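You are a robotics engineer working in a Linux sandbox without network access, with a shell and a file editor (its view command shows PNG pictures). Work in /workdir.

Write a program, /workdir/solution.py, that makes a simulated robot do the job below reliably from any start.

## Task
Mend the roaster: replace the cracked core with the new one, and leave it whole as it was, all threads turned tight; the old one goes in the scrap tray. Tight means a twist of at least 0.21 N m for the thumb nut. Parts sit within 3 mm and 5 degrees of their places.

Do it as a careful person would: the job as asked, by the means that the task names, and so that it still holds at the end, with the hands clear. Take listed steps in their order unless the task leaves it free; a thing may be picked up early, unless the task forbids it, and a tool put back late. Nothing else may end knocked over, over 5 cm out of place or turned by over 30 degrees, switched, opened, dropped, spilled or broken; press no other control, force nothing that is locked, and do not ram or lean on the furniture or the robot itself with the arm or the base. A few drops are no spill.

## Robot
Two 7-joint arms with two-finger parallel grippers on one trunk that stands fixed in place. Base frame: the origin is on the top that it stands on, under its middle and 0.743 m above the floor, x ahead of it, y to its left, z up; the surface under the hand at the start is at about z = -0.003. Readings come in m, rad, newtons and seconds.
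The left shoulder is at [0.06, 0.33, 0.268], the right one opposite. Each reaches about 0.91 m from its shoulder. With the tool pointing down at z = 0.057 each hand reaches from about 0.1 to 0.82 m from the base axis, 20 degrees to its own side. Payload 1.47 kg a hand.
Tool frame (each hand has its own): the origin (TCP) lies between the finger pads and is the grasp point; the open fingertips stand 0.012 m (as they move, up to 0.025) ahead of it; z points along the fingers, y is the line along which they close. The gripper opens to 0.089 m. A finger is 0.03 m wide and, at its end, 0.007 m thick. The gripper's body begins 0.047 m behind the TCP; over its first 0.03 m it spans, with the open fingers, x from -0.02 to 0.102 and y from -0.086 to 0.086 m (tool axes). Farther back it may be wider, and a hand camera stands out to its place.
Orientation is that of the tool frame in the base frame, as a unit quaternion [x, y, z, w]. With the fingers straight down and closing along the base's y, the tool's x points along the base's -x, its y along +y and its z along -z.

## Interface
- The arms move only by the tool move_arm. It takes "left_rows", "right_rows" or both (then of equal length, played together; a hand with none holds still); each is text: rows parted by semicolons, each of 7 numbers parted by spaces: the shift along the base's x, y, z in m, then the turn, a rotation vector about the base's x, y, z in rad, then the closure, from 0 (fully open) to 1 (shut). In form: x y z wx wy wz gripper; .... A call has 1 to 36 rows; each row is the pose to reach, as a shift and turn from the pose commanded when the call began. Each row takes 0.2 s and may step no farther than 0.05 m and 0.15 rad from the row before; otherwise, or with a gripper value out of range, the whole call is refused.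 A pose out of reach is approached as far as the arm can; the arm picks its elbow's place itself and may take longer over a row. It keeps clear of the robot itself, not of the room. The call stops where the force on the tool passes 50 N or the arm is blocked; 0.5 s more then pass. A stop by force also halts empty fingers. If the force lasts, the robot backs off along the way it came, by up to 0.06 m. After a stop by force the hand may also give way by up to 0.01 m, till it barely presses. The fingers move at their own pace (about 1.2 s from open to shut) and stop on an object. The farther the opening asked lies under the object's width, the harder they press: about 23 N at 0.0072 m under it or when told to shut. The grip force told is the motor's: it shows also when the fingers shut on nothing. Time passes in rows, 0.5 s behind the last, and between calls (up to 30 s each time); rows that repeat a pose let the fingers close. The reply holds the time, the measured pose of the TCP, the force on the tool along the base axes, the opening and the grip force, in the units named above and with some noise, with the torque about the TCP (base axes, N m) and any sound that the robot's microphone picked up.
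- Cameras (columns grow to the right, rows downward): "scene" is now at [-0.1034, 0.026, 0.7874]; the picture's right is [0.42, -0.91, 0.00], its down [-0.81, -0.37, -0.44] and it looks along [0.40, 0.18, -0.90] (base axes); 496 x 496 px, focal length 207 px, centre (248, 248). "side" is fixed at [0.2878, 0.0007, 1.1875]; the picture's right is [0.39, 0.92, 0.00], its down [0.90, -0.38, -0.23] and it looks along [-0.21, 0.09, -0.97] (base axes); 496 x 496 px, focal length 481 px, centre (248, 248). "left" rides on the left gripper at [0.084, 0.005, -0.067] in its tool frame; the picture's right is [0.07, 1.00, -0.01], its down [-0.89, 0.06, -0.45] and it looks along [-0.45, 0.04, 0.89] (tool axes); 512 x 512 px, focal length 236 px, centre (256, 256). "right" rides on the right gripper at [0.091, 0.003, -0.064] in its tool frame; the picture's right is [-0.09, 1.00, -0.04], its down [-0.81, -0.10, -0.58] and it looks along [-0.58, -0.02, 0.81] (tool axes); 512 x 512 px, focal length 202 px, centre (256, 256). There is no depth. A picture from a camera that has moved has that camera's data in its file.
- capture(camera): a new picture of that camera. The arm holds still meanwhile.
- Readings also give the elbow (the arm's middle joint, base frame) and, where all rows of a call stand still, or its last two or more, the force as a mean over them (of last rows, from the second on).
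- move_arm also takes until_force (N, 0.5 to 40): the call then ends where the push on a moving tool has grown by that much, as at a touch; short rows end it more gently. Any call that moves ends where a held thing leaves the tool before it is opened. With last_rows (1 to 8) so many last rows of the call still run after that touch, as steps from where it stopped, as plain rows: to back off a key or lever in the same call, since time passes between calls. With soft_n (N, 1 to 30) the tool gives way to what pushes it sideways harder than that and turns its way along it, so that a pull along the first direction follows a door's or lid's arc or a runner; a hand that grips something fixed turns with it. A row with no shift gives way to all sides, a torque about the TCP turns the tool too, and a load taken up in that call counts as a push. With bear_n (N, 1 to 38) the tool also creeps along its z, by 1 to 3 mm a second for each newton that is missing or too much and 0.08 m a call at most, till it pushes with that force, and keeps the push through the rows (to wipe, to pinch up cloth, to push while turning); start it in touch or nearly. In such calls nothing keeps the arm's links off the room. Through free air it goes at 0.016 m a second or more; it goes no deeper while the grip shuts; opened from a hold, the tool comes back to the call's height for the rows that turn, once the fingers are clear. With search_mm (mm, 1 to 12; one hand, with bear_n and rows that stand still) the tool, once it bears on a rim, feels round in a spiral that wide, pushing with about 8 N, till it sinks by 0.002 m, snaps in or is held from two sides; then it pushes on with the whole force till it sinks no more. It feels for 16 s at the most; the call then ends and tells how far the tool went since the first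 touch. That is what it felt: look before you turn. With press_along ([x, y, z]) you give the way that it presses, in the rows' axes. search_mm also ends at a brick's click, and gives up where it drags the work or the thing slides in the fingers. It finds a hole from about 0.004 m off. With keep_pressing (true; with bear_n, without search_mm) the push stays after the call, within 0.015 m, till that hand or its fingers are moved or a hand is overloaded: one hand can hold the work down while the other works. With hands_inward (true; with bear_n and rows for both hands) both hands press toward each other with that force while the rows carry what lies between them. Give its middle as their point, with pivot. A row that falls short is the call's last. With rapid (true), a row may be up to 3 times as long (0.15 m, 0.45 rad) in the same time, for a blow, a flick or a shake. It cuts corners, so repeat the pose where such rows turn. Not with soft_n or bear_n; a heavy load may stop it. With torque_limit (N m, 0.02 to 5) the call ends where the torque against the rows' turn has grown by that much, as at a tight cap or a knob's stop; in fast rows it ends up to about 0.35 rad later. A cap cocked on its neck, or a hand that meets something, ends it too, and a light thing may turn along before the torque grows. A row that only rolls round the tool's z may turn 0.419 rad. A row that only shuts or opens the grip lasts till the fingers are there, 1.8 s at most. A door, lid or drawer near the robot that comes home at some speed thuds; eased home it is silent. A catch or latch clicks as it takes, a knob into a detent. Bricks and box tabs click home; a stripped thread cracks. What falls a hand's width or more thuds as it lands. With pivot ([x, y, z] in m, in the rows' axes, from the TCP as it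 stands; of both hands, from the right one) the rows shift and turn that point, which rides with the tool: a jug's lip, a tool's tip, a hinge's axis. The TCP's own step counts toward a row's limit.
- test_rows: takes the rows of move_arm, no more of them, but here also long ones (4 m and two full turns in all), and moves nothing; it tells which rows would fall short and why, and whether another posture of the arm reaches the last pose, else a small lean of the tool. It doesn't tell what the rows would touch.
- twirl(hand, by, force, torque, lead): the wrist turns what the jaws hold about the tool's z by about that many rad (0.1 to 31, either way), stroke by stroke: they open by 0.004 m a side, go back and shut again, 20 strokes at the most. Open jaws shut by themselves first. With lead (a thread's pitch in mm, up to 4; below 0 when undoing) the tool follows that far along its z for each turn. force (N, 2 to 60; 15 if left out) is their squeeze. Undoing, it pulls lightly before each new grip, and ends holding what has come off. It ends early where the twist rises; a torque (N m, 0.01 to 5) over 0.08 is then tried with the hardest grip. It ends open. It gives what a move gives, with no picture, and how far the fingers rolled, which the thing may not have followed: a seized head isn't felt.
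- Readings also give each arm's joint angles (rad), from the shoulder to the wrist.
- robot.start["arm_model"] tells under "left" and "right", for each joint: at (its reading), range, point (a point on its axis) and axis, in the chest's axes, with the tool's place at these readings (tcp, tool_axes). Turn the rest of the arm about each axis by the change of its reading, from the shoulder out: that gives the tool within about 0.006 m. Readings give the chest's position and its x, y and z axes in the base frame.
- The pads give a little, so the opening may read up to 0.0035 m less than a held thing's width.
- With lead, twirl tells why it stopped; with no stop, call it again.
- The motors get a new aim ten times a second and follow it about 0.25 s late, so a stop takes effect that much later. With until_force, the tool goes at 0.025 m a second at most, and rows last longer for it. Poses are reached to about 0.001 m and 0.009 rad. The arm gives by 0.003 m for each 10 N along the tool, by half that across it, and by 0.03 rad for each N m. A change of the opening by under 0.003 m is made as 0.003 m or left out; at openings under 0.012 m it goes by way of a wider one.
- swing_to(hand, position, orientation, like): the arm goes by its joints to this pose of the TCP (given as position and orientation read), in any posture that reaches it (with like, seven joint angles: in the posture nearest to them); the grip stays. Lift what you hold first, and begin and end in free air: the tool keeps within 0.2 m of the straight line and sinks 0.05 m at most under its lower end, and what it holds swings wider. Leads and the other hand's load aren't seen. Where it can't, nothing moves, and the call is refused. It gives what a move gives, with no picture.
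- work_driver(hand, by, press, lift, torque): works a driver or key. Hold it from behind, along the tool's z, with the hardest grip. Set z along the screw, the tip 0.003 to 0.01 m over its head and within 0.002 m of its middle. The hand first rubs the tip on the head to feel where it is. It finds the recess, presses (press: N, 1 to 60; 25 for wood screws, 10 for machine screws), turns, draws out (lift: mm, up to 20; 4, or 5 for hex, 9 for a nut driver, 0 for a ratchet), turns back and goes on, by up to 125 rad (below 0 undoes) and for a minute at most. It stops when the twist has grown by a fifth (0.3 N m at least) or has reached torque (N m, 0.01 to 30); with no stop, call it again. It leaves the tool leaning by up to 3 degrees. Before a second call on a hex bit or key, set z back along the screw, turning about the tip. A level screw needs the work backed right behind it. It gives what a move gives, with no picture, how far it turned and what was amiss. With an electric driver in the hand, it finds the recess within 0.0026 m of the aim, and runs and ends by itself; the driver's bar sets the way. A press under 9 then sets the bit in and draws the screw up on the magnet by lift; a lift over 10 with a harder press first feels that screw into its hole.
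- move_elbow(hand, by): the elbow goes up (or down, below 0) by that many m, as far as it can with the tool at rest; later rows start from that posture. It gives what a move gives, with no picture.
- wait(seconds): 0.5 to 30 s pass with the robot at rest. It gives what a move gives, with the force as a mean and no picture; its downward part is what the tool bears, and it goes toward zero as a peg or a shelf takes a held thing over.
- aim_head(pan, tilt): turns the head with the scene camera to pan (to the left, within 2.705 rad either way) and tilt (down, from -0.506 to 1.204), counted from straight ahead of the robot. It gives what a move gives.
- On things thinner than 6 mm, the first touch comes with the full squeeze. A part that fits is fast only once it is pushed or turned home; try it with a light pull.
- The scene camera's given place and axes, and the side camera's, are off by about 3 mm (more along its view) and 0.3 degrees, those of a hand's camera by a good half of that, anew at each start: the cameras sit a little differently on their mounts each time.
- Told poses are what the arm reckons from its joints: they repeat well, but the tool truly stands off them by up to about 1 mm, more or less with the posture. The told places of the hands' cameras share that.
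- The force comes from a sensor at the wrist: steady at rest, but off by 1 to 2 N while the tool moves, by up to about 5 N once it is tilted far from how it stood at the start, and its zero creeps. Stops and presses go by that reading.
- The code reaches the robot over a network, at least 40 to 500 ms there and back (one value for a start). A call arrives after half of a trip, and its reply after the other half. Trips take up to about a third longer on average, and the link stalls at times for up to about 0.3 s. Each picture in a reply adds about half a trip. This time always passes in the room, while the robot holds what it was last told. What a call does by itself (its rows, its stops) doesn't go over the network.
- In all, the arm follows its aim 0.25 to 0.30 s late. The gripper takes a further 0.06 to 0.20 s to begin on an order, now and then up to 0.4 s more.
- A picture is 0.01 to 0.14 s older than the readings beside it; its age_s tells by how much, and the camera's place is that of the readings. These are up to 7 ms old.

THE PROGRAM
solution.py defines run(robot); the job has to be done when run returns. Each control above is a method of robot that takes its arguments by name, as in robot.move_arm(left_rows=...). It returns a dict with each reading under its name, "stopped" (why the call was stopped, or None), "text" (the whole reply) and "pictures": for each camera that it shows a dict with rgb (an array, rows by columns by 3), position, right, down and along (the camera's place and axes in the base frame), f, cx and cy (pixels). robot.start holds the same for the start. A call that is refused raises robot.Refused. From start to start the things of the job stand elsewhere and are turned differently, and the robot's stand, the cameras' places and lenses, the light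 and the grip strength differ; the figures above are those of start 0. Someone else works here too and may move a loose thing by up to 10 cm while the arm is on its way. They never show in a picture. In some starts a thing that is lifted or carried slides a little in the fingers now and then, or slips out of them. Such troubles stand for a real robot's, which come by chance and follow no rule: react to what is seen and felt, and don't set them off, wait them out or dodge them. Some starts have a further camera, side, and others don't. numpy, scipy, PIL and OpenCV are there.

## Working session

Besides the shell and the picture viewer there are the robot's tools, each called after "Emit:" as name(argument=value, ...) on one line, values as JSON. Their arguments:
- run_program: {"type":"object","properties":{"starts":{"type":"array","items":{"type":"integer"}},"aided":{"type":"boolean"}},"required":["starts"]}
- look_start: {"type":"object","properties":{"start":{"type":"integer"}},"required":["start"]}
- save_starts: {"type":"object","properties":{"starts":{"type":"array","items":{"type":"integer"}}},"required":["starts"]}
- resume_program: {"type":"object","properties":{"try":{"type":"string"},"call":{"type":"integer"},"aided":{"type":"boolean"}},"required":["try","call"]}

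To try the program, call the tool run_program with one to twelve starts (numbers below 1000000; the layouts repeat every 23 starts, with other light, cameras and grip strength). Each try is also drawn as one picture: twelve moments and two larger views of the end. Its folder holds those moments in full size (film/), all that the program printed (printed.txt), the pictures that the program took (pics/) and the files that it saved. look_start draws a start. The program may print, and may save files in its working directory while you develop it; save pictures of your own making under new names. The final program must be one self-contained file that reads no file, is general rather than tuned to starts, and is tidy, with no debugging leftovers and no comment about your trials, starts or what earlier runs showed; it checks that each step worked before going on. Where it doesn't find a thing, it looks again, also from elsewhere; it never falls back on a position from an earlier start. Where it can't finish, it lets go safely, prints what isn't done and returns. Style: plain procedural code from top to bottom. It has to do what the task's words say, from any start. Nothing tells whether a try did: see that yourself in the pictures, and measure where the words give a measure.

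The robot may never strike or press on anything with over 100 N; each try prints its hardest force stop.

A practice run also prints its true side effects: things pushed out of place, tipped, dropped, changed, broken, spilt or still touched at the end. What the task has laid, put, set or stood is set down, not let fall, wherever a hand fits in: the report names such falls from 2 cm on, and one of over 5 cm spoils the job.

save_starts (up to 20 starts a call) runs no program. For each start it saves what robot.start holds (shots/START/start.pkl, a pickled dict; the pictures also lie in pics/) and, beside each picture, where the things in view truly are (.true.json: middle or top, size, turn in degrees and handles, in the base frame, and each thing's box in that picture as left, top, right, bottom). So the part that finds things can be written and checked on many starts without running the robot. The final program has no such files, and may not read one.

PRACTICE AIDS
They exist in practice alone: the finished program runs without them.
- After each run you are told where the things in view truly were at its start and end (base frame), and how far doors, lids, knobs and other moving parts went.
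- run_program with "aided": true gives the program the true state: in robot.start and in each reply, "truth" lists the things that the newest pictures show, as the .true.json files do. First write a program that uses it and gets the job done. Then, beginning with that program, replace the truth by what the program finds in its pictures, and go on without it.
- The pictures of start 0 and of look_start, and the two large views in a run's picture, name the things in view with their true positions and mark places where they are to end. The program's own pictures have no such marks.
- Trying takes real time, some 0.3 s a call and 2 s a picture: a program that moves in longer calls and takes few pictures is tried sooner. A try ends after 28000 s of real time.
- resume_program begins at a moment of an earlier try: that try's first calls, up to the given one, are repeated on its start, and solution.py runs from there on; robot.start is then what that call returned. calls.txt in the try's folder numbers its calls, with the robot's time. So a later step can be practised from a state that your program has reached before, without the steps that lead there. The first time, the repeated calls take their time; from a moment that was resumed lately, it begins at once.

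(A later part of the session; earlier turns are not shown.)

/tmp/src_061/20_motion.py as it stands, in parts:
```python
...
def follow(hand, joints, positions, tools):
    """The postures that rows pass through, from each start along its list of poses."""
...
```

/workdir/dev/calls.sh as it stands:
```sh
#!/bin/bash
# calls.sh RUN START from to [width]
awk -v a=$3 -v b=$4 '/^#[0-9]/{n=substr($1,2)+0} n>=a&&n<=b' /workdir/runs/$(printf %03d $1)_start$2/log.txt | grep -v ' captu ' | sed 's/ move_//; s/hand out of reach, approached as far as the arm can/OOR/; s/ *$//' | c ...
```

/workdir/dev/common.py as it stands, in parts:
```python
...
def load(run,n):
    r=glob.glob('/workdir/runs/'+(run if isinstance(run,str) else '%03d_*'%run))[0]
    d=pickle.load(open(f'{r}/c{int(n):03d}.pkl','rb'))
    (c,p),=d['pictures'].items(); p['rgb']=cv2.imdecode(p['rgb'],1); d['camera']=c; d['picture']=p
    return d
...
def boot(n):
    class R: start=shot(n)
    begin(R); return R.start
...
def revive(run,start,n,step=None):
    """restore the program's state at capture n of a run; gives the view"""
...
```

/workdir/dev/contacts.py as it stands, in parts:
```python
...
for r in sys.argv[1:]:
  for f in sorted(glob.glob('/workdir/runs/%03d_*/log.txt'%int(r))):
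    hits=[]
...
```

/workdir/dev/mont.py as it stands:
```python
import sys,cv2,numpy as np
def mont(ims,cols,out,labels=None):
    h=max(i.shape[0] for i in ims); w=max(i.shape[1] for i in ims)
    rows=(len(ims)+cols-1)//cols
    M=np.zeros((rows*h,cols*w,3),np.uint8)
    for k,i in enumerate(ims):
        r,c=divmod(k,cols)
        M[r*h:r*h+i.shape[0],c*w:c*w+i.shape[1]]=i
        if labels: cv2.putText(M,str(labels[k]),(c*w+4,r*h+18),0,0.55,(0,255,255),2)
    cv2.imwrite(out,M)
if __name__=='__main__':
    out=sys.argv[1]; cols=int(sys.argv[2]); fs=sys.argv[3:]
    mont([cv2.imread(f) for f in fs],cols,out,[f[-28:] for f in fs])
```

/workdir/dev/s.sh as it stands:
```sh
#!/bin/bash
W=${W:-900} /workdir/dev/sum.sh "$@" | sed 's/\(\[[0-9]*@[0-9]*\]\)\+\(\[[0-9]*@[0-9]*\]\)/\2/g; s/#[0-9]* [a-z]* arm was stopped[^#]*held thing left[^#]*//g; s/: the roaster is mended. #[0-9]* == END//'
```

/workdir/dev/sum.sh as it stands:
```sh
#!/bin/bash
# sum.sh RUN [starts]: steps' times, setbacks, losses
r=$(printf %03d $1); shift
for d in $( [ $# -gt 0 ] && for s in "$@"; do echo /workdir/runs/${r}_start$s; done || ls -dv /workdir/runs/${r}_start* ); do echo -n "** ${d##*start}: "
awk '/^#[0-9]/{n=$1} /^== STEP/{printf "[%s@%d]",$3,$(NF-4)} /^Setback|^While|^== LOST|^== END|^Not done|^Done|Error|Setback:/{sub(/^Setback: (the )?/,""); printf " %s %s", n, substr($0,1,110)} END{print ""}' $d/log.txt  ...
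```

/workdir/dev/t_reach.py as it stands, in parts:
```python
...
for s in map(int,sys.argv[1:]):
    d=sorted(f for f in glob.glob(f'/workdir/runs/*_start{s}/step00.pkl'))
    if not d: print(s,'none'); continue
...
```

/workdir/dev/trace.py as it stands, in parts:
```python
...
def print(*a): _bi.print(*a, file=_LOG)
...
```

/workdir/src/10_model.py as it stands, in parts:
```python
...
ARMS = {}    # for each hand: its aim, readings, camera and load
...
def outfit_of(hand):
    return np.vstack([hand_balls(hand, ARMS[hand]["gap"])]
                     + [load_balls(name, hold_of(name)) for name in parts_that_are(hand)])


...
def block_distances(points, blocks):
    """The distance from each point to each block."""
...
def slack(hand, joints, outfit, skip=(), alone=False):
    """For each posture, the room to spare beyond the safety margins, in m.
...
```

```bash
cd /workdir && dev/calls.sh 62 125 82 100 150 | head -40
```

```text
#82 148.7 swing r [0.3369,-0.0397,0.2705] y0.39 F[-0.2,0.1,-0.2] Mz0.0 g0.014/0 q[1.16,-0.27,-0.32,2.19,-0.09,1.21,0.49] dq0.01
#83 150.7 r [0.3369,-0.0398,0.2701] y0.39 F[-0.2,0.,-0.1] Mz-0.01 g0.0888/0
#85 153.1 r [0.2991,0.0518,0.2702] y0.39 F[-0.3,-0.3,0.3] Mz-0.01 g0.0888/0
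  plan right None room 0.011
#87 159.8 swing r [0.1586,0.0592,0.2743] y-2.36 F[0.2,0.,-0.2] Mz0.0 g0.0888/0 q[1.64,-0.27,-0.28,2.17,-0.08,1.22,-2.54] dq0.05
#88 161.4 swing r [0.1583,0.0592,0.0836] y-2.35 F[0.3,0.5,0.2] Mz0.0 g0.0888/0 q[1.6,0.02,-0.27,2.48,0.01,0.64,-2.61] dq0.03
#90 162.8 r [0.1976,0.0166,0.0836] y-2.34 F[-5.5,1.4,0.] Mz0.22 g0.0888/0
   find first nut False
   fallen first nut None
#92 170.3 r cpu5.5 [0.1985,0.0162,0.0835] y-2.34 F[-5.9,-0.,-0.] Mz0.2 g0.0384/0
  plan right loose room 0.012 lean 1.18 stroke 0.0 [0.154,0.027,0.013]
#93 172.5 swing r [0.1551,0.0041,0.1197] y-1.47 F[1.1,0.1,-1.] Mz0.05 g0.0384/0 q[2.2,-0.87,-1.23,2.86,-1.19,0.59,-2.82] dq0.04
   fit first nut loose 0.85 d[-0.9,-0.3,0.4]
#95 173.7 r [0.155,0.0036,0.0827] y-1.49 F[0.6,-0.1,-0.2] Mz0.03 g0.0384/0
   fit first nut loose 0.82 d[0.1,-0.6,0.8]
#97 175.0 r [0.1549,0.0024,0.0837] y-1.49 F[0.9,0.,-0.6] Mz0.04 g0.0384/0
#98 178.5 r [0.1548,0.0032,0.0311] y-1.48 F[0.9,0.,0.] Mz0.04 g0.0384/0 until=3.0
#99 180.0 r [0.1547,0.0032,0.0311] y-1.48 F[0.9,-0.2,-0.2] Mz0.04 g0.0272/24
#100 181.2 r [0.1551,0.0032,0.0369] y-1.49 F[1.,0.,-1.4] Mz0.04 g0.0272/24  until=9.0
```

```bash
cd /workdir && grep -n "0.039, 0, -0.1\|38, 46" src/10_model.py; cat > /tmp/a.py <<'E'
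exec(open('/workdir/dev/common.py').read())
for s,a,b in ((129,340,342),(129,372,374),(125,89,91)):
    revive(62,s,b); p1,t1=ARMS['right']['position'],ARMS['right']['tool']
    revive(62,s,a); A=ARMS['right']
    sw,ok=follow('right',A['joints'],np.array([[A['position'],p1]]),np.array([[A['tool'],t1]]))
    print(s,a,slack('right',sw[0],outfit_of('right')))
E
python3 /tmp/a.py; python3 dev/lint.py | head; dev/build.sh
```

```text
90:UPPER_ARM, FOREARM, WRIST, BERTH, BODY, FINGERS = 6, 14, 23, 30, 38, 46
181:                      [*camera, 0.02], [0.065, 0, -0.095, 0.016], [-0.039, 0, -0.1, 0.027],
129 340 [-0.0061 -0.0016]
129 372 [-0.0093 -0.0103]
125 89 [-0.0078 -0.0108]
unused top ['run']
no doc ['close_on', 'let_go']
['back', 'bare', 'clutter', 'dice', 'last seen', 'mapped', 'plan', 'robot', 'scale', 'seen', 'table', 'threads', 'tight', 'top', 'tray', 'tray confirmed']
```

Emit:
run_program(starts=[125,129,136,137,138,139,140,141,142,143,144,155])

```text
start 125: the program ran to its end; ended at 967 s after 639 calls; force stops 0; side effects: none; picture: runs/063_start125/film.png
truly, at the start (base frame, m): roaster base middle [0.224, 0.136, 0.093], turned -75.0 degrees; new core middle [0.177, 0.573, 0.063], turned -95.0 degrees; roaster jacket middle [0.23, 0.138, 0.113], turned -75.0 degrees; clamp yoke middle [0.23, 0.138, 0.169], turned -75.0 degrees; roaster lid middle [0.23, 0.138, 0.207], turned -75.0 degrees; thumb nut middle [0.211, 0.211, 0.183], turned -75.0 degrees; thumb nut middle [0.249, 0.065, 0.183], turned -75.0 degrees; scrap tray top [0.174, -0.168, 0.003], turned -109.0 degrees; leaflet middle [0.502, 0.209, 0.122], turned -104.0 degrees
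truly, at the end (base frame, m): roaster base middle [0.224, 0.136, 0.093], turned -75.0 degrees; new core middle [0.23, 0.137, 0.093], turned -126.0 degrees; roaster jacket middle [0.23, 0.138, 0.113], turned -79.0 degrees; clamp yoke middle [0.23, 0.138, 0.169], turned -75.0 degrees; roaster lid middle [0.229, 0.138, 0.207], turned -53.0 degrees; thumb nut middle [0.21, 0.211, 0.183], turned 35.0 degrees; thumb nut middle [0.249, 0.065, 0.183], turned -140.0 degrees; cracked core middle [0.174, -0.169, 0.067], turned 163.0 degrees; scrap tray top [0.174, -0.168, 0.003], turned -109.0 degrees; scrap tray middle [0.174, -0.168, 0.015], turned -109.0 degrees

start 129: the program ran to its end; ended at 983 s after 601 calls; force stops 0; side effects: none; picture: runs/063_start129/film.png
truly, at the start (base frame, m): roaster base middle [0.227, -0.127, 0.093], turned -65.0 degrees; new core middle [0.114, 0.192, 0.062], turned -125.0 degrees; roaster jacket middle [0.232, -0.125, 0.113], turned -65.0 degrees; clamp yoke middle [0.232, -0.125, 0.17], turned -65.0 degrees; roaster lid middle [0.232, -0.125, 0.208], turned -65.0 degrees; thumb nut middle [0.2, -0.056, 0.184], turned -65.0 degrees; thumb nut middle [0.265, -0.193, 0.184], turned -65.0 degrees; scrap tray top [0.18, -0.532, 0.002], turned -72.0 degrees; leaflet middle [0.483, -0.16, 0.13], turned -95.0 degrees
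truly, at the end (base frame, m): roaster base middle [0.227, -0.127, 0.093], turned -65.0 degrees; new core middle [0.233, -0.125, 0.093], turned 165.0 degrees; roaster jacket middle [0.233, -0.124, 0.113], turned -62.0 degrees; clamp yoke middle [0.233, -0.125, 0.17], turned -65.0 degrees; roaster lid middle [0.234, -0.125, 0.208], turned 3.0 degrees; thumb nut middle [0.2, -0.056, 0.184], turned -167.0 degrees; thumb nut middle [0.265, -0.193, 0.184], turned -163.0 degrees; cracked core middle [0.181, -0.531, 0.066], turned -119.0 degrees; scrap tray top [0.18, -0.532, 0.002], turned -72.0 degrees; scrap tray middle [0.18, -0.532, 0.013], turned -72.0 degrees; leaflet middle [0.483, -0.16, 0.13], turned -95.0 degrees

start 136: the program ran to its end; ended at 1872 s after 1553 calls; force stops 0; side effects: none; picture: runs/063_start136/film.png
truly, at the start (base frame, m): roaster base middle [0.104, -0.157, 0.085], turned 84.0 degrees; new core middle [0.135, -0.451, 0.058], turned 118.0 degrees; roaster jacket middle [0.098, -0.156, 0.104], turned 84.0 degrees; clamp yoke middle [0.098, -0.156, 0.156], turned 84.0 degrees; roaster lid middle [0.098, -0.156, 0.191], turned 84.0 degrees; thumb nut middle [0.091, -0.226, 0.169], turned 84.0 degrees; thumb nut middle [0.105, -0.087, 0.169], turned 84.0 degrees; scrap tray top [0.058, 0.184, 0.003], turned 99.0 degrees
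truly, at the end (base frame, m): roaster base middle [0.101, -0.161, 0.085], turned 86.0 degrees; new core middle [0.096, -0.16, 0.086], turned -140.0 degrees; roaster jacket middle [0.095, -0.16, 0.104], turned 153.0 degrees; clamp yoke middle [0.095, -0.16, 0.156], turned 86.0 degrees; roaster lid middle [0.096, -0.161, 0.191], turned -49.0 degrees; thumb nut middle [0.09, -0.23, 0.169], turned 32.0 degrees; thumb nut middle [0.1, -0.091, 0.169], turned -127.0 degrees; cracked core middle [0.059, 0.175, 0.061], turned 179.0 degrees; scrap tray top [0.058, 0.184, 0.003], turned 99.0 degrees; scrap tray middle [0.058, 0.184, 0.013], turned 99.0 degrees

start 137: the program ran to its end; ended at 886 s after 638 calls; force stops 0; side effects: none; picture: runs/063_start137/film.png
truly, at the start (base frame, m): roaster base middle [0.219, -0.112, 0.087], turned -46.0 degrees; new core middle [0.146, 0.097, 0.059], turned -77.0 degrees; roaster jacket middle [0.223, -0.108, 0.106], turned -46.0 degrees; clamp yoke middle [0.223, -0.108, 0.159], turned -46.0 degrees; roaster lid middle [0.223, -0.108, 0.195], turned -46.0 degrees; thumb nut middle [0.174, -0.057, 0.172], turned -46.0 degrees; thumb nut middle [0.272, -0.159, 0.172], turned -46.0 degrees; scrap tray top [0.266, -0.541, 0.003], turned -74.0 degrees; leaflet middle [0.512, -0.207, 0.124], turned -91.0 degrees; scrap tray middle [0.266, -0.541, 0.015], turned -74.0 degrees
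truly, at the end (base frame, m): roaster base middle [0.217, -0.113, 0.087], turned -43.0 degrees; new core middle [0.221, -0.108, 0.087], turned -98.0 degrees; roaster jacket middle [0.221, -0.108, 0.106], turned -56.0 degrees; clamp yoke middle [0.221, -0.108, 0.159], turned -43.0 degrees; roaster lid middle [0.222, -0.107, 0.195], turned -88.0 degrees; thumb nut middle [0.169, -0.06, 0.172], turned 150.0 degrees; thumb nut middle [0.272, -0.157, 0.172], turned 27.0 degrees; cracked core middle [0.266, -0.539, 0.063], turned -143.0 degrees; scrap tray top [0.266, -0.541, 0.003], turned -74.0 degrees; scrap tray middle [0.266, -0.541, 0.015], turned -74.0 degrees; leaflet middle [0.512, -0.207, 0.124], turned -91.0 degrees

start 138: the program ran to its end; ended at 1097 s after 735 calls; force stops 0; side effects: none; picture: runs/063_start138/film.png
truly, at the start (base frame, m): roaster base middle [0.147, 0.15, 0.088], turned -96.0 degrees; new core middle [0.096, 0.563, 0.059], turned -75.0 degrees; roaster jacket middle [0.153, 0.15, 0.108], turned -96.0 degrees; clamp yoke middle [0.153, 0.15, 0.162], turned -96.0 degrees; roaster lid middle [0.153, 0.15, 0.199], turned -96.0 degrees; thumb nut middle [0.16, 0.222, 0.176], turned -96.0 degrees; thumb nut middle [0.145, 0.077, 0.176], turned -96.0 degrees; scrap tray top [0.058, -0.176, 0.001], turned -108.0 degrees; wire basket middle [0.533, 0.542, 0.053], turned -100.0 degrees
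truly, at the end (base frame, m): roaster base middle [0.146, 0.15, 0.088], turned -96.0 degrees; new core middle [0.152, 0.149, 0.088], turned 138.0 degrees; roaster jacket middle [0.152, 0.148, 0.108], turned -29.0 degrees; clamp yoke middle [0.151, 0.149, 0.162], turned -96.0 degrees; roaster lid middle [0.151, 0.148, 0.199], turned -163.0 degrees; thumb nut middle [0.159, 0.222, 0.176], turned -115.0 degrees; thumb nut middle [0.144, 0.077, 0.176], turned 44.0 degrees; cracked core middle [0.06, -0.176, 0.063], turned -89.0 degrees; scrap tray top [0.058, -0.176, 0.001], turned -108.0 degrees; scrap tray middle [0.058, -0.176, 0.012], turned -108.0 degrees; leaflet middle [0.433, 0.104, 0.131], turned -103.0 degrees

start 139: the program ran to its end; ended at 1827 s after 1451 calls; force stops 0; side effects: none; picture: runs/063_start139/film.png
truly, at the start (base frame, m): roaster base middle [0.039, 0.17, 0.079], turned 88.0 degrees; new core middle [0.091, -0.233, 0.051], turned 100.0 degrees; roaster jacket middle [0.034, 0.17, 0.097], turned 88.0 degrees; clamp yoke middle [0.034, 0.17, 0.149], turned 88.0 degrees; roaster lid middle [0.034, 0.17, 0.184], turned 88.0 degrees; thumb nut middle [0.032, 0.101, 0.162], turned 88.0 degrees; thumb nut middle [0.036, 0.239, 0.162], turned 88.0 degrees; scrap tray top [0.032, 0.492, -0.003], turned 96.0 degrees
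truly, at the end (base frame, m): roaster base middle [0.041, 0.173, 0.079], turned 87.0 degrees; new core middle [0.036, 0.173, 0.079], turned -31.0 degrees; roaster jacket middle [0.036, 0.172, 0.097], turned 87.0 degrees; clamp yoke middle [0.036, 0.173, 0.149], turned 87.0 degrees; roaster lid middle [0.035, 0.171, 0.184], turned 90.0 degrees; thumb nut middle [0.032, 0.104, 0.162], turned -177.0 degrees; thumb nut middle [0.038, 0.243, 0.162], turned -13.0 degrees; cracked core middle [0.032, 0.493, 0.055], turned -104.0 degrees; scrap tray top [0.032, 0.492, -0.003], turned 96.0 degrees; scrap tray middle [0.032, 0.492, 0.008], turned 96.0 degrees

start 140: the program ran to its end; ended at 658 s after 384 calls; force stops 0; side effects: spare hood on the floor; picture: runs/063_start140/film.png
truly, at the start (base frame, m): roaster base middle [0.173, -0.145, 0.084], turned -78.0 degrees; new core middle [-0.012, 0.139, 0.056], turned -69.0 degrees; roaster jacket middle [0.179, -0.144, 0.103], turned -78.0 degrees; clamp yoke middle [0.179, -0.144, 0.155], turned -78.0 degrees; roaster lid middle [0.179, -0.144, 0.19], turned -78.0 degrees; thumb nut middle [0.164, -0.075, 0.168], turned -78.0 degrees; thumb nut middle [0.194, -0.212, 0.168], turned -78.0 degrees; scrap tray top [0.215, -0.467, 0.001], turned -89.0 degrees; leaflet middle [0.413, -0.057, 0.119], turned -71.0 degrees; scrap tray middle [0.215, -0.467, 0.013], turned -89.0 degrees
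truly, at the end (base frame, m): roaster base middle [0.173, -0.145, 0.084], turned -78.0 degrees; new core middle [0.179, -0.144, 0.084], turned -156.0 degrees; roaster jacket middle [2.078, -2.549, -0.687], turned 108.0 degrees; clamp yoke middle [0.145, 0.131, 0.002], turned -45.0 degrees; roaster lid middle [0.235, 0.255, 0.014], turned -56.0 degrees; thumb nut middle [0.37, -0.36, 0.004], turned 136.0 degrees; thumb nut middle [0.311, -0.295, 0.004], turned 134.0 degrees; cracked core middle [0.215, -0.465, 0.06], turned 134.0 degrees; scrap tray top [0.215, -0.467, 0.001], turned -89.0 degrees; scrap tray middle [0.215, -0.467, 0.013], turned -89.0 degrees; leaflet middle [0.413, -0.057, 0.119], turned -71.0 degrees

start 141: the program ran to its end; ended at 941 s after 662 calls; force stops 0; side effects: none; picture: runs/063_start141/film.png
truly, at the start (base frame, m): roaster base middle [0.187, -0.129, 0.091], turned -65.0 degrees; new core middle [0.052, 0.123, 0.061], turned -75.0 degrees; roaster jacket middle [0.193, -0.127, 0.111], turned -65.0 degrees; clamp yoke middle [0.193, -0.127, 0.167], turned -65.0 degrees; roaster lid middle [0.193, -0.127, 0.205], turned -65.0 degrees; thumb nut middle [0.16, -0.059, 0.181], turned -65.0 degrees; thumb nut middle [0.225, -0.194, 0.181], turned -65.0 degrees; scrap tray top [0.157, -0.508, 0.001], turned -80.0 degrees; leaflet middle [0.451, -0.252, 0.122], turned -97.0 degrees
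truly, at the end (base frame, m): roaster base middle [0.187, -0.129, 0.091], turned -65.0 degrees; new core middle [0.193, -0.126, 0.091], turned -119.0 degrees; roaster jacket middle [0.193, -0.126, 0.111], turned -65.0 degrees; clamp yoke middle [0.192, -0.126, 0.167], turned -66.0 degrees; roaster lid middle [0.192, -0.126, 0.205], turned 25.0 degrees; thumb nut middle [0.161, -0.058, 0.181], turned 110.0 degrees; thumb nut middle [0.225, -0.194, 0.181], turned -86.0 degrees; cracked core middle [0.159, -0.508, 0.064], turned 44.0 degrees; scrap tray top [0.157, -0.508, 0.001], turned -80.0 degrees; scrap tray middle [0.157, -0.508, 0.011], turned -80.0 degrees; wire basket middle [0.492, 0.238, 0.061], turned -105.0 degrees; leaflet middle [0.451, -0.252, 0.122], turned -97.0 degrees

start 142: the program ran to its end; ended at 929 s after 651 calls; force stops 0; side effects: none; picture: runs/063_start142/film.png
truly, at the start (base frame, m): roaster base middle [0.176, -0.102, 0.086], turned -81.0 degrees; new core middle [0.105, 0.211, 0.056], turned -91.0 degrees; roaster jacket middle [0.182, -0.101, 0.106], turned -81.0 degrees; clamp yoke middle [0.182, -0.101, 0.162], turned -81.0 degrees; roaster lid middle [0.182, -0.101, 0.199], turned -81.0 degrees; thumb nut middle [0.17, -0.027, 0.176], turned -81.0 degrees; thumb nut middle [0.193, -0.174, 0.176], turned -81.0 degrees; scrap tray top [0.153, -0.509, -0.002], turned -103.0 degrees; leaflet middle [0.463, -0.097, 0.129], turned -92.0 degrees
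truly, at the end (base frame, m): roaster base middle [0.176, -0.102, 0.086], turned -81.0 degrees; new core middle [0.182, -0.101, 0.087], turned 46.0 degrees; roaster jacket middle [0.182, -0.1, 0.106], turned -36.0 degrees; clamp yoke middle [0.182, -0.101, 0.162], turned -81.0 degrees; roaster lid middle [0.181, -0.1, 0.199], turned -102.0 degrees; thumb nut middle [0.17, -0.027, 0.176], turned 112.0 degrees; thumb nut middle [0.193, -0.174, 0.176], turned -168.0 degrees; cracked core middle [0.153, -0.508, 0.061], turned -119.0 degrees; scrap tray top [0.153, -0.509, -0.002], turned -103.0 degrees; scrap tray middle [0.153, -0.509, 0.009], turned -103.0 degrees

start 143: the program ran to its end; ended at 1211 s after 753 calls; force stops 0; side effects: none; picture: runs/063_start143/film.png
truly, at the start (base frame, m): roaster base middle [0.113, -0.139, 0.081], turned -86.0 degrees; new core middle [0.167, 0.149, 0.054], turned -41.0 degrees; roaster jacket middle [0.118, -0.139, 0.1], turned -86.0 degrees; clamp yoke middle [0.118, -0.139, 0.153], turned -86.0 degrees; roaster lid middle [0.118, -0.139, 0.187], turned -86.0 degrees; thumb nut middle [0.113, -0.069, 0.165], turned -86.0 degrees; thumb nut middle [0.123, -0.208, 0.165], turned -86.0 degrees; scrap tray top [0.252, -0.493, -0.001], turned -80.0 degrees; leaflet middle [0.515, -0.052, 0.129], turned -79.0 degrees; scrap tray middle [0.252, -0.493, 0.01], turned -80.0 degrees
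truly, at the end (base frame, m): roaster base middle [0.111, -0.139, 0.081], turned -86.0 degrees; new core middle [0.117, -0.139, 0.082], turned -56.0 degrees; roaster jacket middle [0.118, -0.139, 0.1], turned -38.0 degrees; clamp yoke middle [0.116, -0.139, 0.152], turned -86.0 degrees; roaster lid middle [0.117, -0.138, 0.187], turned -85.0 degrees; thumb nut middle [0.112, -0.069, 0.165], turned 119.0 degrees; thumb nut middle [0.121, -0.208, 0.165], turned 6.0 degrees; cracked core middle [0.254, -0.492, 0.058], turned 78.0 degrees; scrap tray top [0.252, -0.493, -0.001], turned -80.0 degrees; scrap tray middle [0.252, -0.493, 0.01], turned -80.0 degrees; leaflet middle [0.515, -0.052, 0.129], turned -79.0 degrees

start 144: the program ran to its end; ended at 829 s after 620 calls; force stops 0; side effects: none; picture: runs/063_start144/film.png
truly, at the start (base frame, m): roaster base middle [0.189, 0.13, 0.079], turned -83.0 degrees; new core middle [0.179, 0.522, 0.051], turned -91.0 degrees; roaster jacket middle [0.195, 0.131, 0.098], turned -83.0 degrees; clamp yoke middle [0.195, 0.131, 0.151], turned -83.0 degrees; roaster lid middle [0.195, 0.131, 0.186], turned -83.0 degrees; thumb nut middle [0.186, 0.201, 0.163], turned -83.0 degrees; thumb nut middle [0.204, 0.061, 0.163], turned -83.0 degrees; scrap tray top [0.178, -0.165, -0.005], turned -98.0 degrees; leaflet middle [0.51, 0.136, 0.125], turned -102.0 degrees
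truly, at the end (base frame, m): roaster base middle [0.188, 0.13, 0.079], turned -82.0 degrees; new core middle [0.193, 0.13, 0.079], turned -122.0 degrees; roaster jacket middle [0.192, 0.131, 0.098], turned -169.0 degrees; clamp yoke middle [0.192, 0.131, 0.151], turned -82.0 degrees; roaster lid middle [0.192, 0.132, 0.186], turned 166.0 degrees; thumb nut middle [0.184, 0.201, 0.163], turned -97.0 degrees; thumb nut middle [0.203, 0.061, 0.164], turned 11.0 degrees; cracked core middle [0.178, -0.166, 0.055], turned -142.0 degrees; scrap tray top [0.178, -0.165, -0.005], turned -98.0 degrees; scrap tray middle [0.178, -0.165, 0.006], turned -98.0 degrees

start 155: the program ran to its end; ended at 1776 s after 1420 calls; force stops 0; side effects: none; picture: runs/063_start155/film.png
truly, at the start (base frame, m): roaster base middle [0.108, -0.156, 0.079], turned -106.0 degrees; new core middle [0.152, 0.2, 0.051], turned -59.0 degrees; roaster jacket middle [0.114, -0.158, 0.098], turned -106.0 degrees; clamp yoke middle [0.114, -0.158, 0.151], turned -106.0 degrees; roaster lid middle [0.114, -0.158, 0.185], turned -106.0 degrees; thumb nut middle [0.133, -0.091, 0.163], turned -106.0 degrees; thumb nut middle [0.095, -0.225, 0.163], turned -106.0 degrees; scrap tray top [0.038, -0.561, -0.004], turned -85.0 degrees; leaflet middle [0.363, -0.212, 0.12], turned -107.0 degrees; wire basket middle [0.46, 0.145, 0.048], turned -83.0 degrees
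truly, at the end (base frame, m): roaster base middle [0.106, -0.159, 0.079], turned -104.0 degrees; new core middle [0.111, -0.161, 0.08], turned 36.0 degrees; roaster jacket middle [0.111, -0.16, 0.098], turned 33.0 degrees; clamp yoke middle [0.111, -0.161, 0.15], turned -104.0 degrees; roaster lid middle [0.112, -0.159, 0.185], turned -104.0 degrees; thumb nut middle [0.129, -0.093, 0.163], turned 65.0 degrees; thumb nut middle [0.095, -0.228, 0.163], turned -132.0 degrees; cracked core middle [0.038, -0.563, 0.055], turned 164.0 degrees; scrap tray top [0.038, -0.561, -0.004], turned -85.0 degrees; scrap tray middle [0.038, -0.561, 0.007], turned -85.0 degrees; wire basket middle [0.46, 0.145, 0.048], turned -83.0 degrees
```

```bash
cd /workdir && W=700 dev/s.sh 63
```

```text
** 125: [15@912] #639 Done t 967.2
** 129: [6@393] #219 right arm finds no clear route to the new core.[15@924] #601 Done t 983.0
** 136: [15@1818] #1553 Done t 1871.8
** 137: [0@15] #65 first nut has left the left hand. #65 == LOST first nut [0.273,-0.159,0.188] [][1@147] #151 second nut has left the right hand. #151 == LOST second nut [0.174,-0.058,0.223] [][15@834] #638 Done t 885.8
** 138: [15@1047] #735 Done t 1097.1
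** 139: [7@892] #691 == LOST jacket [-0.23,0.546,-0.007] [] #693 == LOST jacket [-0.202,0.605,-0.007] [][15@1768] #1451 Done t 1827.0
** 140: [5@345] #217 == LOST cracked core [0.179,-0.144,0.122] [][7@476] #291 == LOST jacket [0.517,-0.474,0.333] [] #337 jacket is nowhere to be seen. #381 jacket is nowhere to be seen. #383 Not done: fit the jacket; fit the yoke; fit the first nut; fit the second nut; run the second nut home; tighte #383 == END t 658.1
** 141: [15@885] #662 Done t 941.2
** 142: [8@470] #311 yoke has slid in the fingers.[15@888] #651 Done t 928.6
** 143: [1@245] #183 == LOST second nut [0.31,0.16,0.067] [][15@1153] #753 Done t 1210.5
** 144: [15@784] #620 Done t 829.3
** 155: [15@1731] #1419 Done t 1776.4
```

View /workdir/runs/063_start140/film.png

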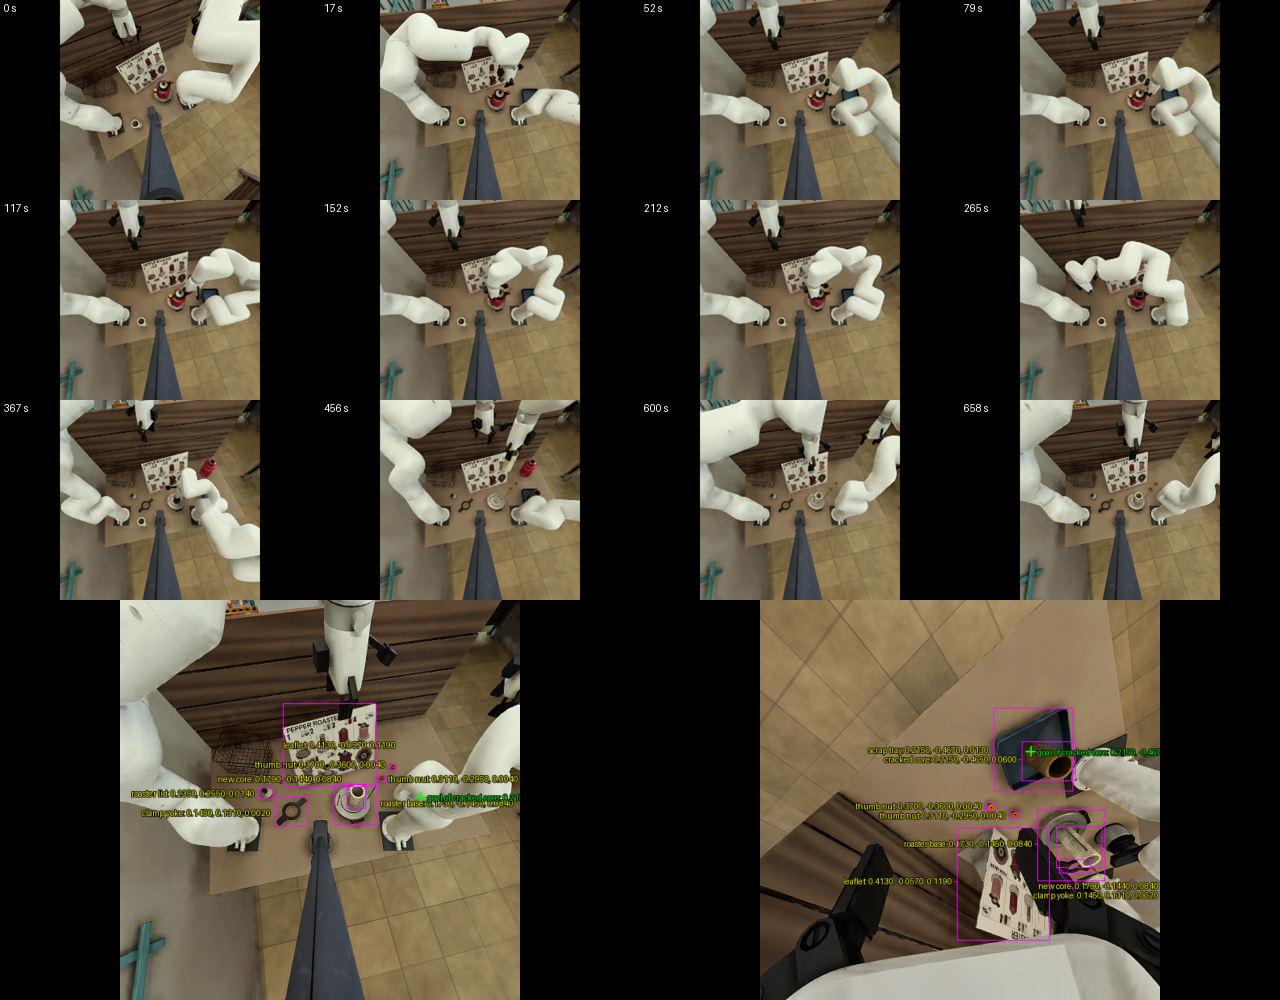

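```bash
cd /workdir && dev/calls.sh 63 140 212 220 190 | head -20; echo; dev/calls.sh 63 140 276 294 190 | head -40; grep -h "held thing left\|has left the" runs/05[6-9]*/log.txt runs/06*/log.txt | grep "^#" | awk '{print $3}' | sort | uniq -c
```

```text
   fit base+ seated 0.76 d[-0.1,0.3,0.3]
   fit cracked core seated 0.78 d[0.1,0.1,0.]
#213 362.1 r [0.179,-0.1439,0.1795] y1.28 F[-0.1,0.6,-0.1] Mz0.0 g0.0889/0
#214 365.1 r [0.179,-0.1441,0.1373] y1.28 F[0.3,0.5,0.3] Mz0.01 g0.0889/0 until=3.0
#215 367.4 r [0.1788,-0.1443,0.1373] y1.28 F[-0.1,0.3,0.4] Mz0.01 g0.0564/27
#216 369.1 r [0.1795,-0.1442,0.152] y1.28 F[0.3,0.7,-2.5] Mz-0.01 g0.0564/27  until=9.0
#217 370.6 r [0.1791,-0.1442,0.2334] y1.28 F[0.3,0.5,0.2] Mz-0.01 g0.0151/1   stopped in row 5 (right hand): the held thing left the tool; the commanded pose is now the measured one
Setback: the right arm was stopped in row 5 (right hand): the held thing left the tool; the commanded pose is now the measured one.
== LOST cracked core [0.179,-0.144,0.122] []
#218 372.2 r [0.179,-0.1443,0.2331] y1.28 F[0.2,0.5,0.1] Mz0.0 g0.0289/0
  plan left None room 0.025
#219 375.6 swing r [0.02,-0.1719,0.3984] y0.78 F[-0.1,0.5,-0.1] Mz0.0 g0.0289/0 q[1.36,-1.03,0.17,2.27,0.16,1.89,0.71] dq0.05
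#220 378.2 swing r [-0.4234,-0.3894,0.3743] y-2.83 F[0.3,0.8,0.2] Mz0.0 g0.0289/0 q[1.16,-1.04,1.11,1.48,1.02,2.02,-0.88] dq0.03

#276 473.5 r [0.178,-0.1449,0.1397] y0.97 F[-0.1,0.7,-2.3] Mz0.0 g0.0564/25  until=3.0 TOUCH
   inserted new core True h-0.4 entry 9.6
#277 475.0 r [0.1781,-0.1449,0.1398] y0.97 F[-0.1,0.7,-0.2] Mz0.0 g0.0889/0
#278 476.6 r [0.1778,-0.1451,0.2046] y0.97 F[-0.1,0.7,0.] Mz0.0 g0.0889/0
   fit base+ seated 0.86 d[0.3,-0.1,0.8]
   fit new core seated 0.85 d[0.6,0.2,0.9]
   sits new core True [0.6,0.6,0.3]
== STEP 7 jacket seated after call 279 t 476.6 scale 0.9622 table -0.0037
  plan right loose room 0.025 lean 0.00 stroke 0.0 [0.505,-0.471,-0.003]
#280 479.4 swing l [0.4296,0.0891,0.5217] y-0.51 F[0.2,0.7,0.] Mz0.01 g0.0889/0 q[0.72,0.13,-0.18,1.,0.03,2.01,0.05] dq0.02
#281 480.8 swing r [0.1781,-0.1451,0.3348] y0.97 F[-0.1,0.4,0.4] Mz0.0 g0.0889/0 q[-0.08,-1.16,0.5,2.39,0.48,1.83,-0.7] dq0.02
#282 483.1 swing r [0.5053,-0.4714,0.2382] y1.57 F[-0.1,0.8,0.1] Mz0.0 g0.0889/0 q[-0.45,-0.01,0.15,2.03,0.,1.13,-1.88] dq0.05
   fit jacket loose 0.80 d[0.2,-0.5,0.3]
#284 484.6 r [0.5054,-0.4714,0.1878] y1.57 F[-0.3,0.3,0.3] Mz0.0 g0.0889/0
   fit jacket loose 0.78 d[-0.,0.1,-0.]
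#286 485.9 r [0.5054,-0.4714,0.1881] y1.57 F[0.,0.5,0.3] Mz0.0 g0.0889/0
#287 488.6 r [0.5055,-0.4714,0.149] y1.57 F[0.,0.6,0.3] Mz0.01 g0.0889/0 until=3.0
#288 490.9 r [0.5054,-0.4714,0.1489] y1.57 F[-0.3,0.7,0.5] Mz0.01 g0.0541/27
#289 492.2 r [0.5055,-0.4715,0.1545] y1.57 F[0.2,0.4,-2.9] Mz0.0 g0.0541/26  until=9.0
#290 493.9 r [0.5054,-0.4712,0.2395] y1.57 F[-0.1,0.4,-2.7] Mz0.0 g0.0541/27
  plan right seated room 0.025 lean 0.00 stroke -0.0 [0.179,-0.144,0.026]
#291 496.2 swing r [0.5136,-0.473,0.4847] y1.58 F[-0.7,0.9,1.5] Mz0.01 g0.0231/2 q[-0.41,0.14,0.12,1.12,-0.02,1.86,-1.87] dq0.10   stopped (right hand): the held thing left the tool; the com
Setback: the right arm was stopped (right hand): the held thing left the tool; the commanded pose is now the measured one.
== LOST jacket [0.517,-0.474,0.333] []
#292 497.7 r [0.5142,-0.4733,0.4818] y1.58 F[0.,0.7,0.1] Mz0.0 g0.0372/0   {'heard': 'thud'}
  plan right None room 0.025
#293 500.4 swing r [0.4649,-0.5252,0.2699] y-0.00 F[-0.3,0.6,0.4] Mz0.0 g0.0372/0 q[-0.46,-0.09,0.01,2.02,0.,1.21,-0.45] dq0.05
#294 502.1 r [0.4649,-0.5253,0.2698] y-0.00 F[-0.3,0.6,0.4] Mz0.0 g0.0889/0
     14 move_
      8 swing
```

```bash
cd /workdir && sed -n 60,120p dev/trace.py; cat src/40_room.py | sed -n 1,110p
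```

```text
    try: r = _plain_ff(name, *a, **k)
    finally: _deep[0] -= 1
    print(f"   fallen {name} {r}", _fmt(pose_of(name)[0]) if r else '', _err(name))
    return r
_plain_lose = lose
def lose(name):
    print('== LOST', name, _fmt(pose_of(name)[0], 3), [(t['centre'], t['tilt']) for t in STATE.get('truth', []) if t['name'] == _TN.get(name, name) and 'centre' in t]); _plain_lose(name)
_plain_twist, _YAW = twist_on, [0]
def twist_on(name, hand):
    t = _plain_twist(name, hand); print(f'   twist {t:.2f}'); return t
_plain_travel = travel
def travel(plan):
    print('  plan', plan['hand'], plan.get('where'), f"room {plan['room']:.3f}", *(['lean %.2f stroke %.1f' % (np.arccos(min(1, -plan['hold'][1][2, 2])), plan['stroke']), _fmt(plan['spot'], 3)] if 'hold' in plan else []))
    return _plain_travel(plan)
_plain_step = do_step
def do_step(k):
    if _RESUME and k < _RESUME[1]: return True
    name, goal = STEPS[k]; _pk.dump(_state(), open('step%02d.pkl' % k, 'wb'))
    print(f"== STEP {k} {name} {goal} after call {_N[0]} t {_N[2]} scale {STATE['scale']:.4f} table {STATE['table']:.4f}")
    if k >= _STOP: raise SystemExit
    return _plain_step(k)
_plain_run = run
def run(robot):
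    try:
        if _RESUME:
            d = _pk.load(open(_RESUME[0] + '/step%02d.pkl' % _RESUME[1], 'rb')); _N[0] = _RESUME[2]
            for k in d: globals()[k].update(d[k])
            STATE['robot'] = robot
            STATE.setdefault('tight', set()); [a.setdefault('trail', []) for a in ARMS.values()]
            print('Not done', work())
            for hand in ARMS: persist(stand_back, hand)
        else: _plain_run(robot)
        print('== END t', _N[2])
    except SystemExit: pass
    except Exception: print('== CRASH', _tb.format_exc())
_plain_insert, _plain_sits, _plain_shift = insert, sits_right, shift_model
def insert(name, plan):
    r = _plain_insert(name, plan); print(f"   inserted {name} {r} h{1000*height_of(name):.1f} entry {1000*STATE['scale']*kind_of(name)['entry']:.1f}"); return r
def sits_right(name, *a):
    r = _plain_sits(name, *a); print(f"   sits {name} {r}", _fmt((pose_of(name)[0] - seat_of(name)) * 1000, 1) if name in THINGS else ''); return r
def shift_model(names, shift):
    if np.abs(shift[:2]).max() > 0: print('   shift', _fmt(shift * 1000, 1))
    _plain_shift(names, shift)


# ---------------------------------------------------------------- the room

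CELL = 0.005
GRID = np.stack(np.meshgrid(np.arange(-0.7, 0.9, CELL), np.arange(-1.0, 1.0, CELL), indexing="ij"), -1)
TABLE_LENGTH, TABLE_DEPTH = 1.18, 0.715
WALL_GAP, FENCE_GAP = 0.03, -0.03
CLUTTER_HEIGHT = 0.29
TRAY_FLOOR, TRAY_RIM = 0.004, 0.03
TRAY_MARGIN = 0.047  # from the outside of its wall to the axis of a core in it


def grid_at(z):
    return np.dstack([GRID, np.full(GRID.shape[:2], z)])


def fit_table(views):
    """The middle and turn of the table, by its four edges in the head's pictures."""
    mounts = np.array([[0.06, 0.36], [0.06, -0.36]])
    reach = np.array([TABLE_DEPTH, TABLE_LENGTH]) / 2
    size = np.round(2 * reach / CELL).astype(int)
    images = [view["tones"] for view in views]
    near_mounts = grid_at(0)[(np.abs(GRID - [0.1, 0]) < [0.12, 0.4]).all(2)]
    colours = [np.nanmedian(sample(image, project(view, near_mounts), np.nan), axis=0)
               for view, image in zip(views, images)]

    def best_at(yaw):
        score = np.zeros(GRID.shape[:2], np.float32)
        flats = [sample(image, project(view, grid_at(STATE["table"]) @ about(UP * yaw).T), np.nan)
                 for view, image in zip(views, images)]
        for flat, colour in zip(flats, colours):
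            flat = (flat - colour) * np.float32([0.3, 1.5, 1.0])
            unlike = np.sqrt((flat ** 2).sum(2))
            for axis in (0, 1):
                step = np.sqrt(((np.roll(flat, 2, axis) - np.roll(flat, -2, axis)) ** 2).sum(2))
                step = step / (step + 0.12) - 0.2
                box = (size[1], 1) if axis == 0 else (1, size[0])
                for way in (1, -1):
                    bare = np.exp(-(np.roll(unlike, 3 * way, axis) / 0.25) ** 2)
                    edge = cv2.boxFilter(np.nan_to_num(step * bare), -1, box, normalize=False)
                    score += np.roll(edge, -way * (size[axis] // 2), axis)
        for mount in mounts @ about(UP * yaw)[:2, :2]:
            score[(np.abs(GRID - mount) > reach).any(2)] = -1
        score = cv2.GaussianBlur(score, (0, 0), 1.0)
        cell = np.unravel_index(score.argmax(), score.shape)
        return score[cell], yaw, tuple(about(UP * yaw) @ at_height(GRID[cell], 0))

    rough = max(best_at(yaw) for yaw in np.radians(np.arange(-24, 25, 2)))[1]
    _, yaw, middle = max(best_at(rough + turn) for turn in np.radians(np.arange(-1.5, 1.6, 0.5)))
    return np.array(middle), yaw if np.dot(middle, heading(yaw)) > 0.06 else yaw + np.pi


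def inside(blocks, margin=0.0):
    """Which cells of the table lie under some blocks."""
    return block_distances(grid_at(STATE["table"] - 0.4), blocks).min(2) < margin


def depth_in(mask):
    """How far each cell lies within a mask."""
    return cv2.distanceTransform(mask.astype(np.uint8), cv2.DIST_L2, 5) * CELL


def opened(mask, radius):
    """The parts of a mask that have room for a disc."""
    return depth_in(depth_in(mask) <= radius) <= radius


def set_out_room(middle, yaw):
    """Note the table, the walls beside it and the robot's feet on it."""
    back, left = heading(yaw), heading(yaw + np.pi / 2)
    SHAPES["table"] = [block(middle, STATE["table"], 0.3, TABLE_DEPTH, TABLE_LENGTH, yaw)]
    SHAPES["walls"] = [
        block(middle + back * (TABLE_DEPTH / 2 + FENCE_GAP + 0.5), 2.0, 0.0, 1.0, 4.0, yaw),
        block(middle + left * (TABLE_LENGTH / 2 + WALL_GAP + 0.5), 2.0, 0.0, 4.0, 1.0, yaw)]
    SHAPES["feet"] = [block([0, 0], 0.04, 0.052), block([-0.016, 0], 0.135, 0.005, 0.16, 0.05)] + [
        block(arm["shoulder"], 0.005, 0.0, 0.175, 0.135) for arm in ARMS.values()]
    STATE.update(back=back, top=inside(SHAPES["table"], -0.31) & ~inside(SHAPES["feet"], 0.005))
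    draw_map([])


def flat_tones(view, z):
    """A picture's tones on the grid at some height, without the robot and the known parts."""
    covers = np.zeros(view["tones"].shape[:2], np.uint8)
    for name in THINGS:
        pixels = project(view, on_part(name, hull_of(name, 0.005)))
        if np.abs(pixels).max() < 9999:
            cv2.fillConvexPoly(covers, cv2.convexHull(pixels.astype(np.int32)), 1)
    image = np.where(covers[..., None], np.nan, view["tones"])
    return sample(image, project(view, grid_at(z)), np.nan)


def table_tone(flat):
    """The tone of the bare table in a flattened picture."""
    known = STATE["bare"] if STATE["bare"].any() else STATE["top"] & (np.linalg.norm(GRID, axis=2) < 0.3)
    known = known & np.isfinite(flat[..., 0])
    return np.median(flat[known], axis=0) if known.sum() > 50 else np.full(3, np.nan)


def unlike_table(flat):
    """How far each cell of a flattened picture differs from the bare table."""
    return np.linalg.norm((flat - table_tone(flat)) * [0.3, 2.0, 1.0], axis=2)


def add_to_map(view):
    """Note what a picture shows of the table: where it is bare, and where clutter stands."""
    flat = flat_tones(view, STATE["table"])
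    steep = apart(GRID.T, view["position"]).T < 1.3 * view["position"][2]
    seen = np.isfinite(flat[..., 0]) & steep & STATE["top"]
    light = np.nan_to_num(flat[..., 0])
```

```bash
cd /workdir && cat > dev/carry.py <<'E'
exec(open('/workdir/dev/common.py').read())
import re
rows=[]
for r in sys.argv[1:]:
  for f in sorted(glob.glob('/workdir/runs/%03d_*/log.txt'%int(r))):
    d=pickle.load(open(f.replace('log.txt','step00.pkl'),'rb')); T=d['SHAPES']['table']; boot(0); ARMS.update(d['ARMS'])
    last={}; name=None; cur=None; t0=0
    for l in open(f):
        m=re.match(r'== STEP \d+ (.*?) (aside|tray|seated|snug|tight)',l)
        if m: name=m[1].split()[-1]
        m=re.match(r'#(\d+) (\S+) (\w+) ([lr]) (?:cpu\S+ )?\[(.*?)\] .* g([\d.]+)/(\d+)',l)
        if not m: continue
        p=np.array(eval('['+m[5]+']')); t=float(m[2]); h=m[4]
        if m[3]=='swing' and int(m[7])>8 and float(m[6])>0.01 and h in last:
            if cur is None: cur=dict(name=name,run=f.split('/')[3],call=int(m[1]),P=[last[h]],t=0); rows.append(cur)
            cur['P'].append(p); cur['t']+=t-t0; cur['T']=T
        elif m[3]!='swing': cur=None
        last[h]=p; t0=t
for name in ('nut','lid','yoke','jacket','core'):
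    R=[r for r in rows if r['name']==name]; ex=[];edge=[];L=[]
    for r in R:
        P=np.array(r['P']); ex.append(P[:,2].max()-P[[0,-1],2].max()); L.append(np.linalg.norm(np.diff(P,axis=0),axis=1).sum())
        Q=P*[1,1,0]-[0,0,0.4]; edge.append(-block_distances(Q,r['T']).max())
    ex,edge=np.array(ex),np.array(edge)
    print(name,len(R),'extra height pct50/75/90',np.percentile(ex,[50,75,90]).round(2),'len',np.mean(L).round(2),'t',np.mean([r['t'] for r in R]).round(1),'off table',(edge<0).mean().round(2),'<5cm',(edge<.05).mean().round(2))
E
python3 dev/carry.py 58 59 62 63
grep -h -A1 "Setback.*\(held thing left\|has left the\)" runs/05[789]*/log.txt runs/06[23]*/log.txt | grep LOST | cut -c9-60 | sort | paste - - - | column -t -s$'\t'
```

```text
nut 192 extra height pct50/75/90 [0.   0.02 0.08] len 0.34 t 4.8 off table 0.0 <5cm 0.0
lid 92 extra height pct50/75/90 [0.   0.04 0.09] len 0.4 t 4.1 off table 0.0 <5cm 0.0
yoke 101 extra height pct50/75/90 [0.13 0.19 0.19] len 0.64 t 5.8 off table 0.0 <5cm 0.0
jacket 94 extra height pct50/75/90 [0.04 0.12 0.15] len 0.51 t 4.3 off table 0.01 <5cm 0.01
core 123 extra height pct50/75/90 [0.   0.04 0.08] len 0.6 t 4.8 off table 0.02 <5cm 0.04bash: column: command not found
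```

```bash
cd /workdir && grep -h -A1 "Setback.*\(held thing left\|has left the\)" runs/05[789]*/log.txt runs/06[23]*/log.txt | grep LOST | cut -c9-60 | sed 's/ \[\]//' | sort | paste - - - ; sed -n 110,173p src/40_room.py
```

```text
cracked core [0.179,-0.144,0.122]	cracked core [0.192,-0.126,0.116]	first nut [0.064,-0.116,0.088]
first nut [0.171,-0.018,0.021]	first nut [0.19,0.23,0.182]	first nut [0.255,-0.02,0.002]
first nut [0.273,-0.159,0.188]	first nut [0.296,0.001,0.065]	first nut [0.296,0.004,0.264]
jacket [-0.194,0.578,0.124]	jacket [-0.208,0.479,0.224]	jacket [0.236,0.145,0.084]
jacket [0.287,0.2,0.057]	jacket [0.322,0.351,0.243]	jacket [0.517,-0.474,0.333]
new core [0.091,-0.232,0.066]	second nut [-0.008,-0.119,0.317]	second nut [-0.046,-0.134,0.014]
second nut [0.127,0.05,0.149]	second nut [0.174,-0.058,0.223]	second nut [0.31,0.16,0.067]
second nut [0.403,0.014,0.08]	yoke [0.206,-0.101,0.298]	
    light = np.nan_to_num(flat[..., 0])
    ripple = np.abs(light - cv2.blur(light * seen, (5, 5)) / (cv2.blur(1.0 * seen, (5, 5)) + 1e-6))
    unlike = unlike_table(flat)
    alike = cv2.medianBlur(np.float32(np.nan_to_num(unlike)), 3) < 0.38
    bare = opened(seen & (ripple < 0.06) & alike, 0.02)
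    pieces = ndimage.label(bare)[0]
    bare &= np.bincount(pieces.ravel())[pieces] * CELL ** 2 > 0.008
    if np.isfinite(unlike).any():
        STATE["bare"] |= bare & (STATE["clutter"] > 0 if view["camera"] in ARMS else True)
        STATE["seen"] |= seen
    STATE["mapped"].append(view)
    note_clutter()


def draw_map(views):
    """Map the table afresh from some pictures."""
    nothing = np.zeros(GRID.shape[:2], bool)
    STATE.update(seen=nothing.copy(), bare=nothing.copy(), clutter=np.float32(~nothing), mapped=[])
    for view in views:
        add_to_map(view)


def note_clutter():
    """Large patches that are neither bare nor explained count as tall things."""
    strange = STATE["seen"] & ~STATE["bare"] & ~inside(obstacles(("table", "walls")), 0.02)
    clutter = opened(strange, 0.04)
    clutter = strange & (depth_in(~clutter) < 0.02)
    STATE["clutter"] = np.minimum(depth_in(~clutter), 1.0) - depth_in(clutter)


def clutter_distances(points):
    """The distance to the clutter, whose upper part leans back as a standing leaflet does."""
    places = points - 0.28 * np.clip(points[..., 2:] - 0.1, 0, 0.2) * STATE["back"]
    cells = (places[..., 1::-1] - GRID[0, 0, ::-1]) / CELL
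    return corner_distance(sample(STATE["clutter"], cells, 1.0), points[..., 2] - CLUTTER_HEIGHT)


def tray_cells(view):
    """The cells where a picture shows the blue of the scrap tray."""
    floor, rim = (flat_tones(view, STATE["table"] + z) for z in (TRAY_FLOOR, TRAY_RIM))
    table = table_tone(floor)
    blueness = np.minimum(*((flat - 0.35 * table) @ [0.0, -1.0, 1.0] for flat in (floor, rim)))
    return (blueness > 0.24) & (floor[..., 0] > table[0] - 1.5) & STATE["top"]


def spot_tray(view):
    """Find the scrap tray in a picture."""
    pieces = ndimage.label(opened(tray_cells(view), 0.008))[0]
    for piece in 1 + np.argsort(-np.bincount(pieces.ravel())[1:])[:3]:
        cells = GRID[pieces == piece].astype(np.float32)
        middle, size, turn = cv2.minAreaRect(cells)
        if 0.1 < min(size) and max(size) < 0.21 and len(cells) * CELL ** 2 > 0.4 * np.prod(size):
            SHAPES["tray"] = [block(middle, STATE["table"] + TRAY_RIM, 0.015, *size, np.radians(turn))]
            STATE["tray"] = at_height(middle, STATE["table"] + TRAY_FLOOR)
            return True
    return False


def tray_has_stayed(view):
    """Whether what shows of the tray past a load keeps to its known outline."""
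    blue, bare = tray_cells(view), unlike_table(flat_tones(view, STATE["table"])) < 0.2
    within = inside(SHAPES["tray"])
    astray = blue & inside(SHAPES["tray"], 0.05) & ~within | bare & inside(SHAPES["tray"], -0.03)
    return astray.sum() < 0.1 * blue[within].sum()
```

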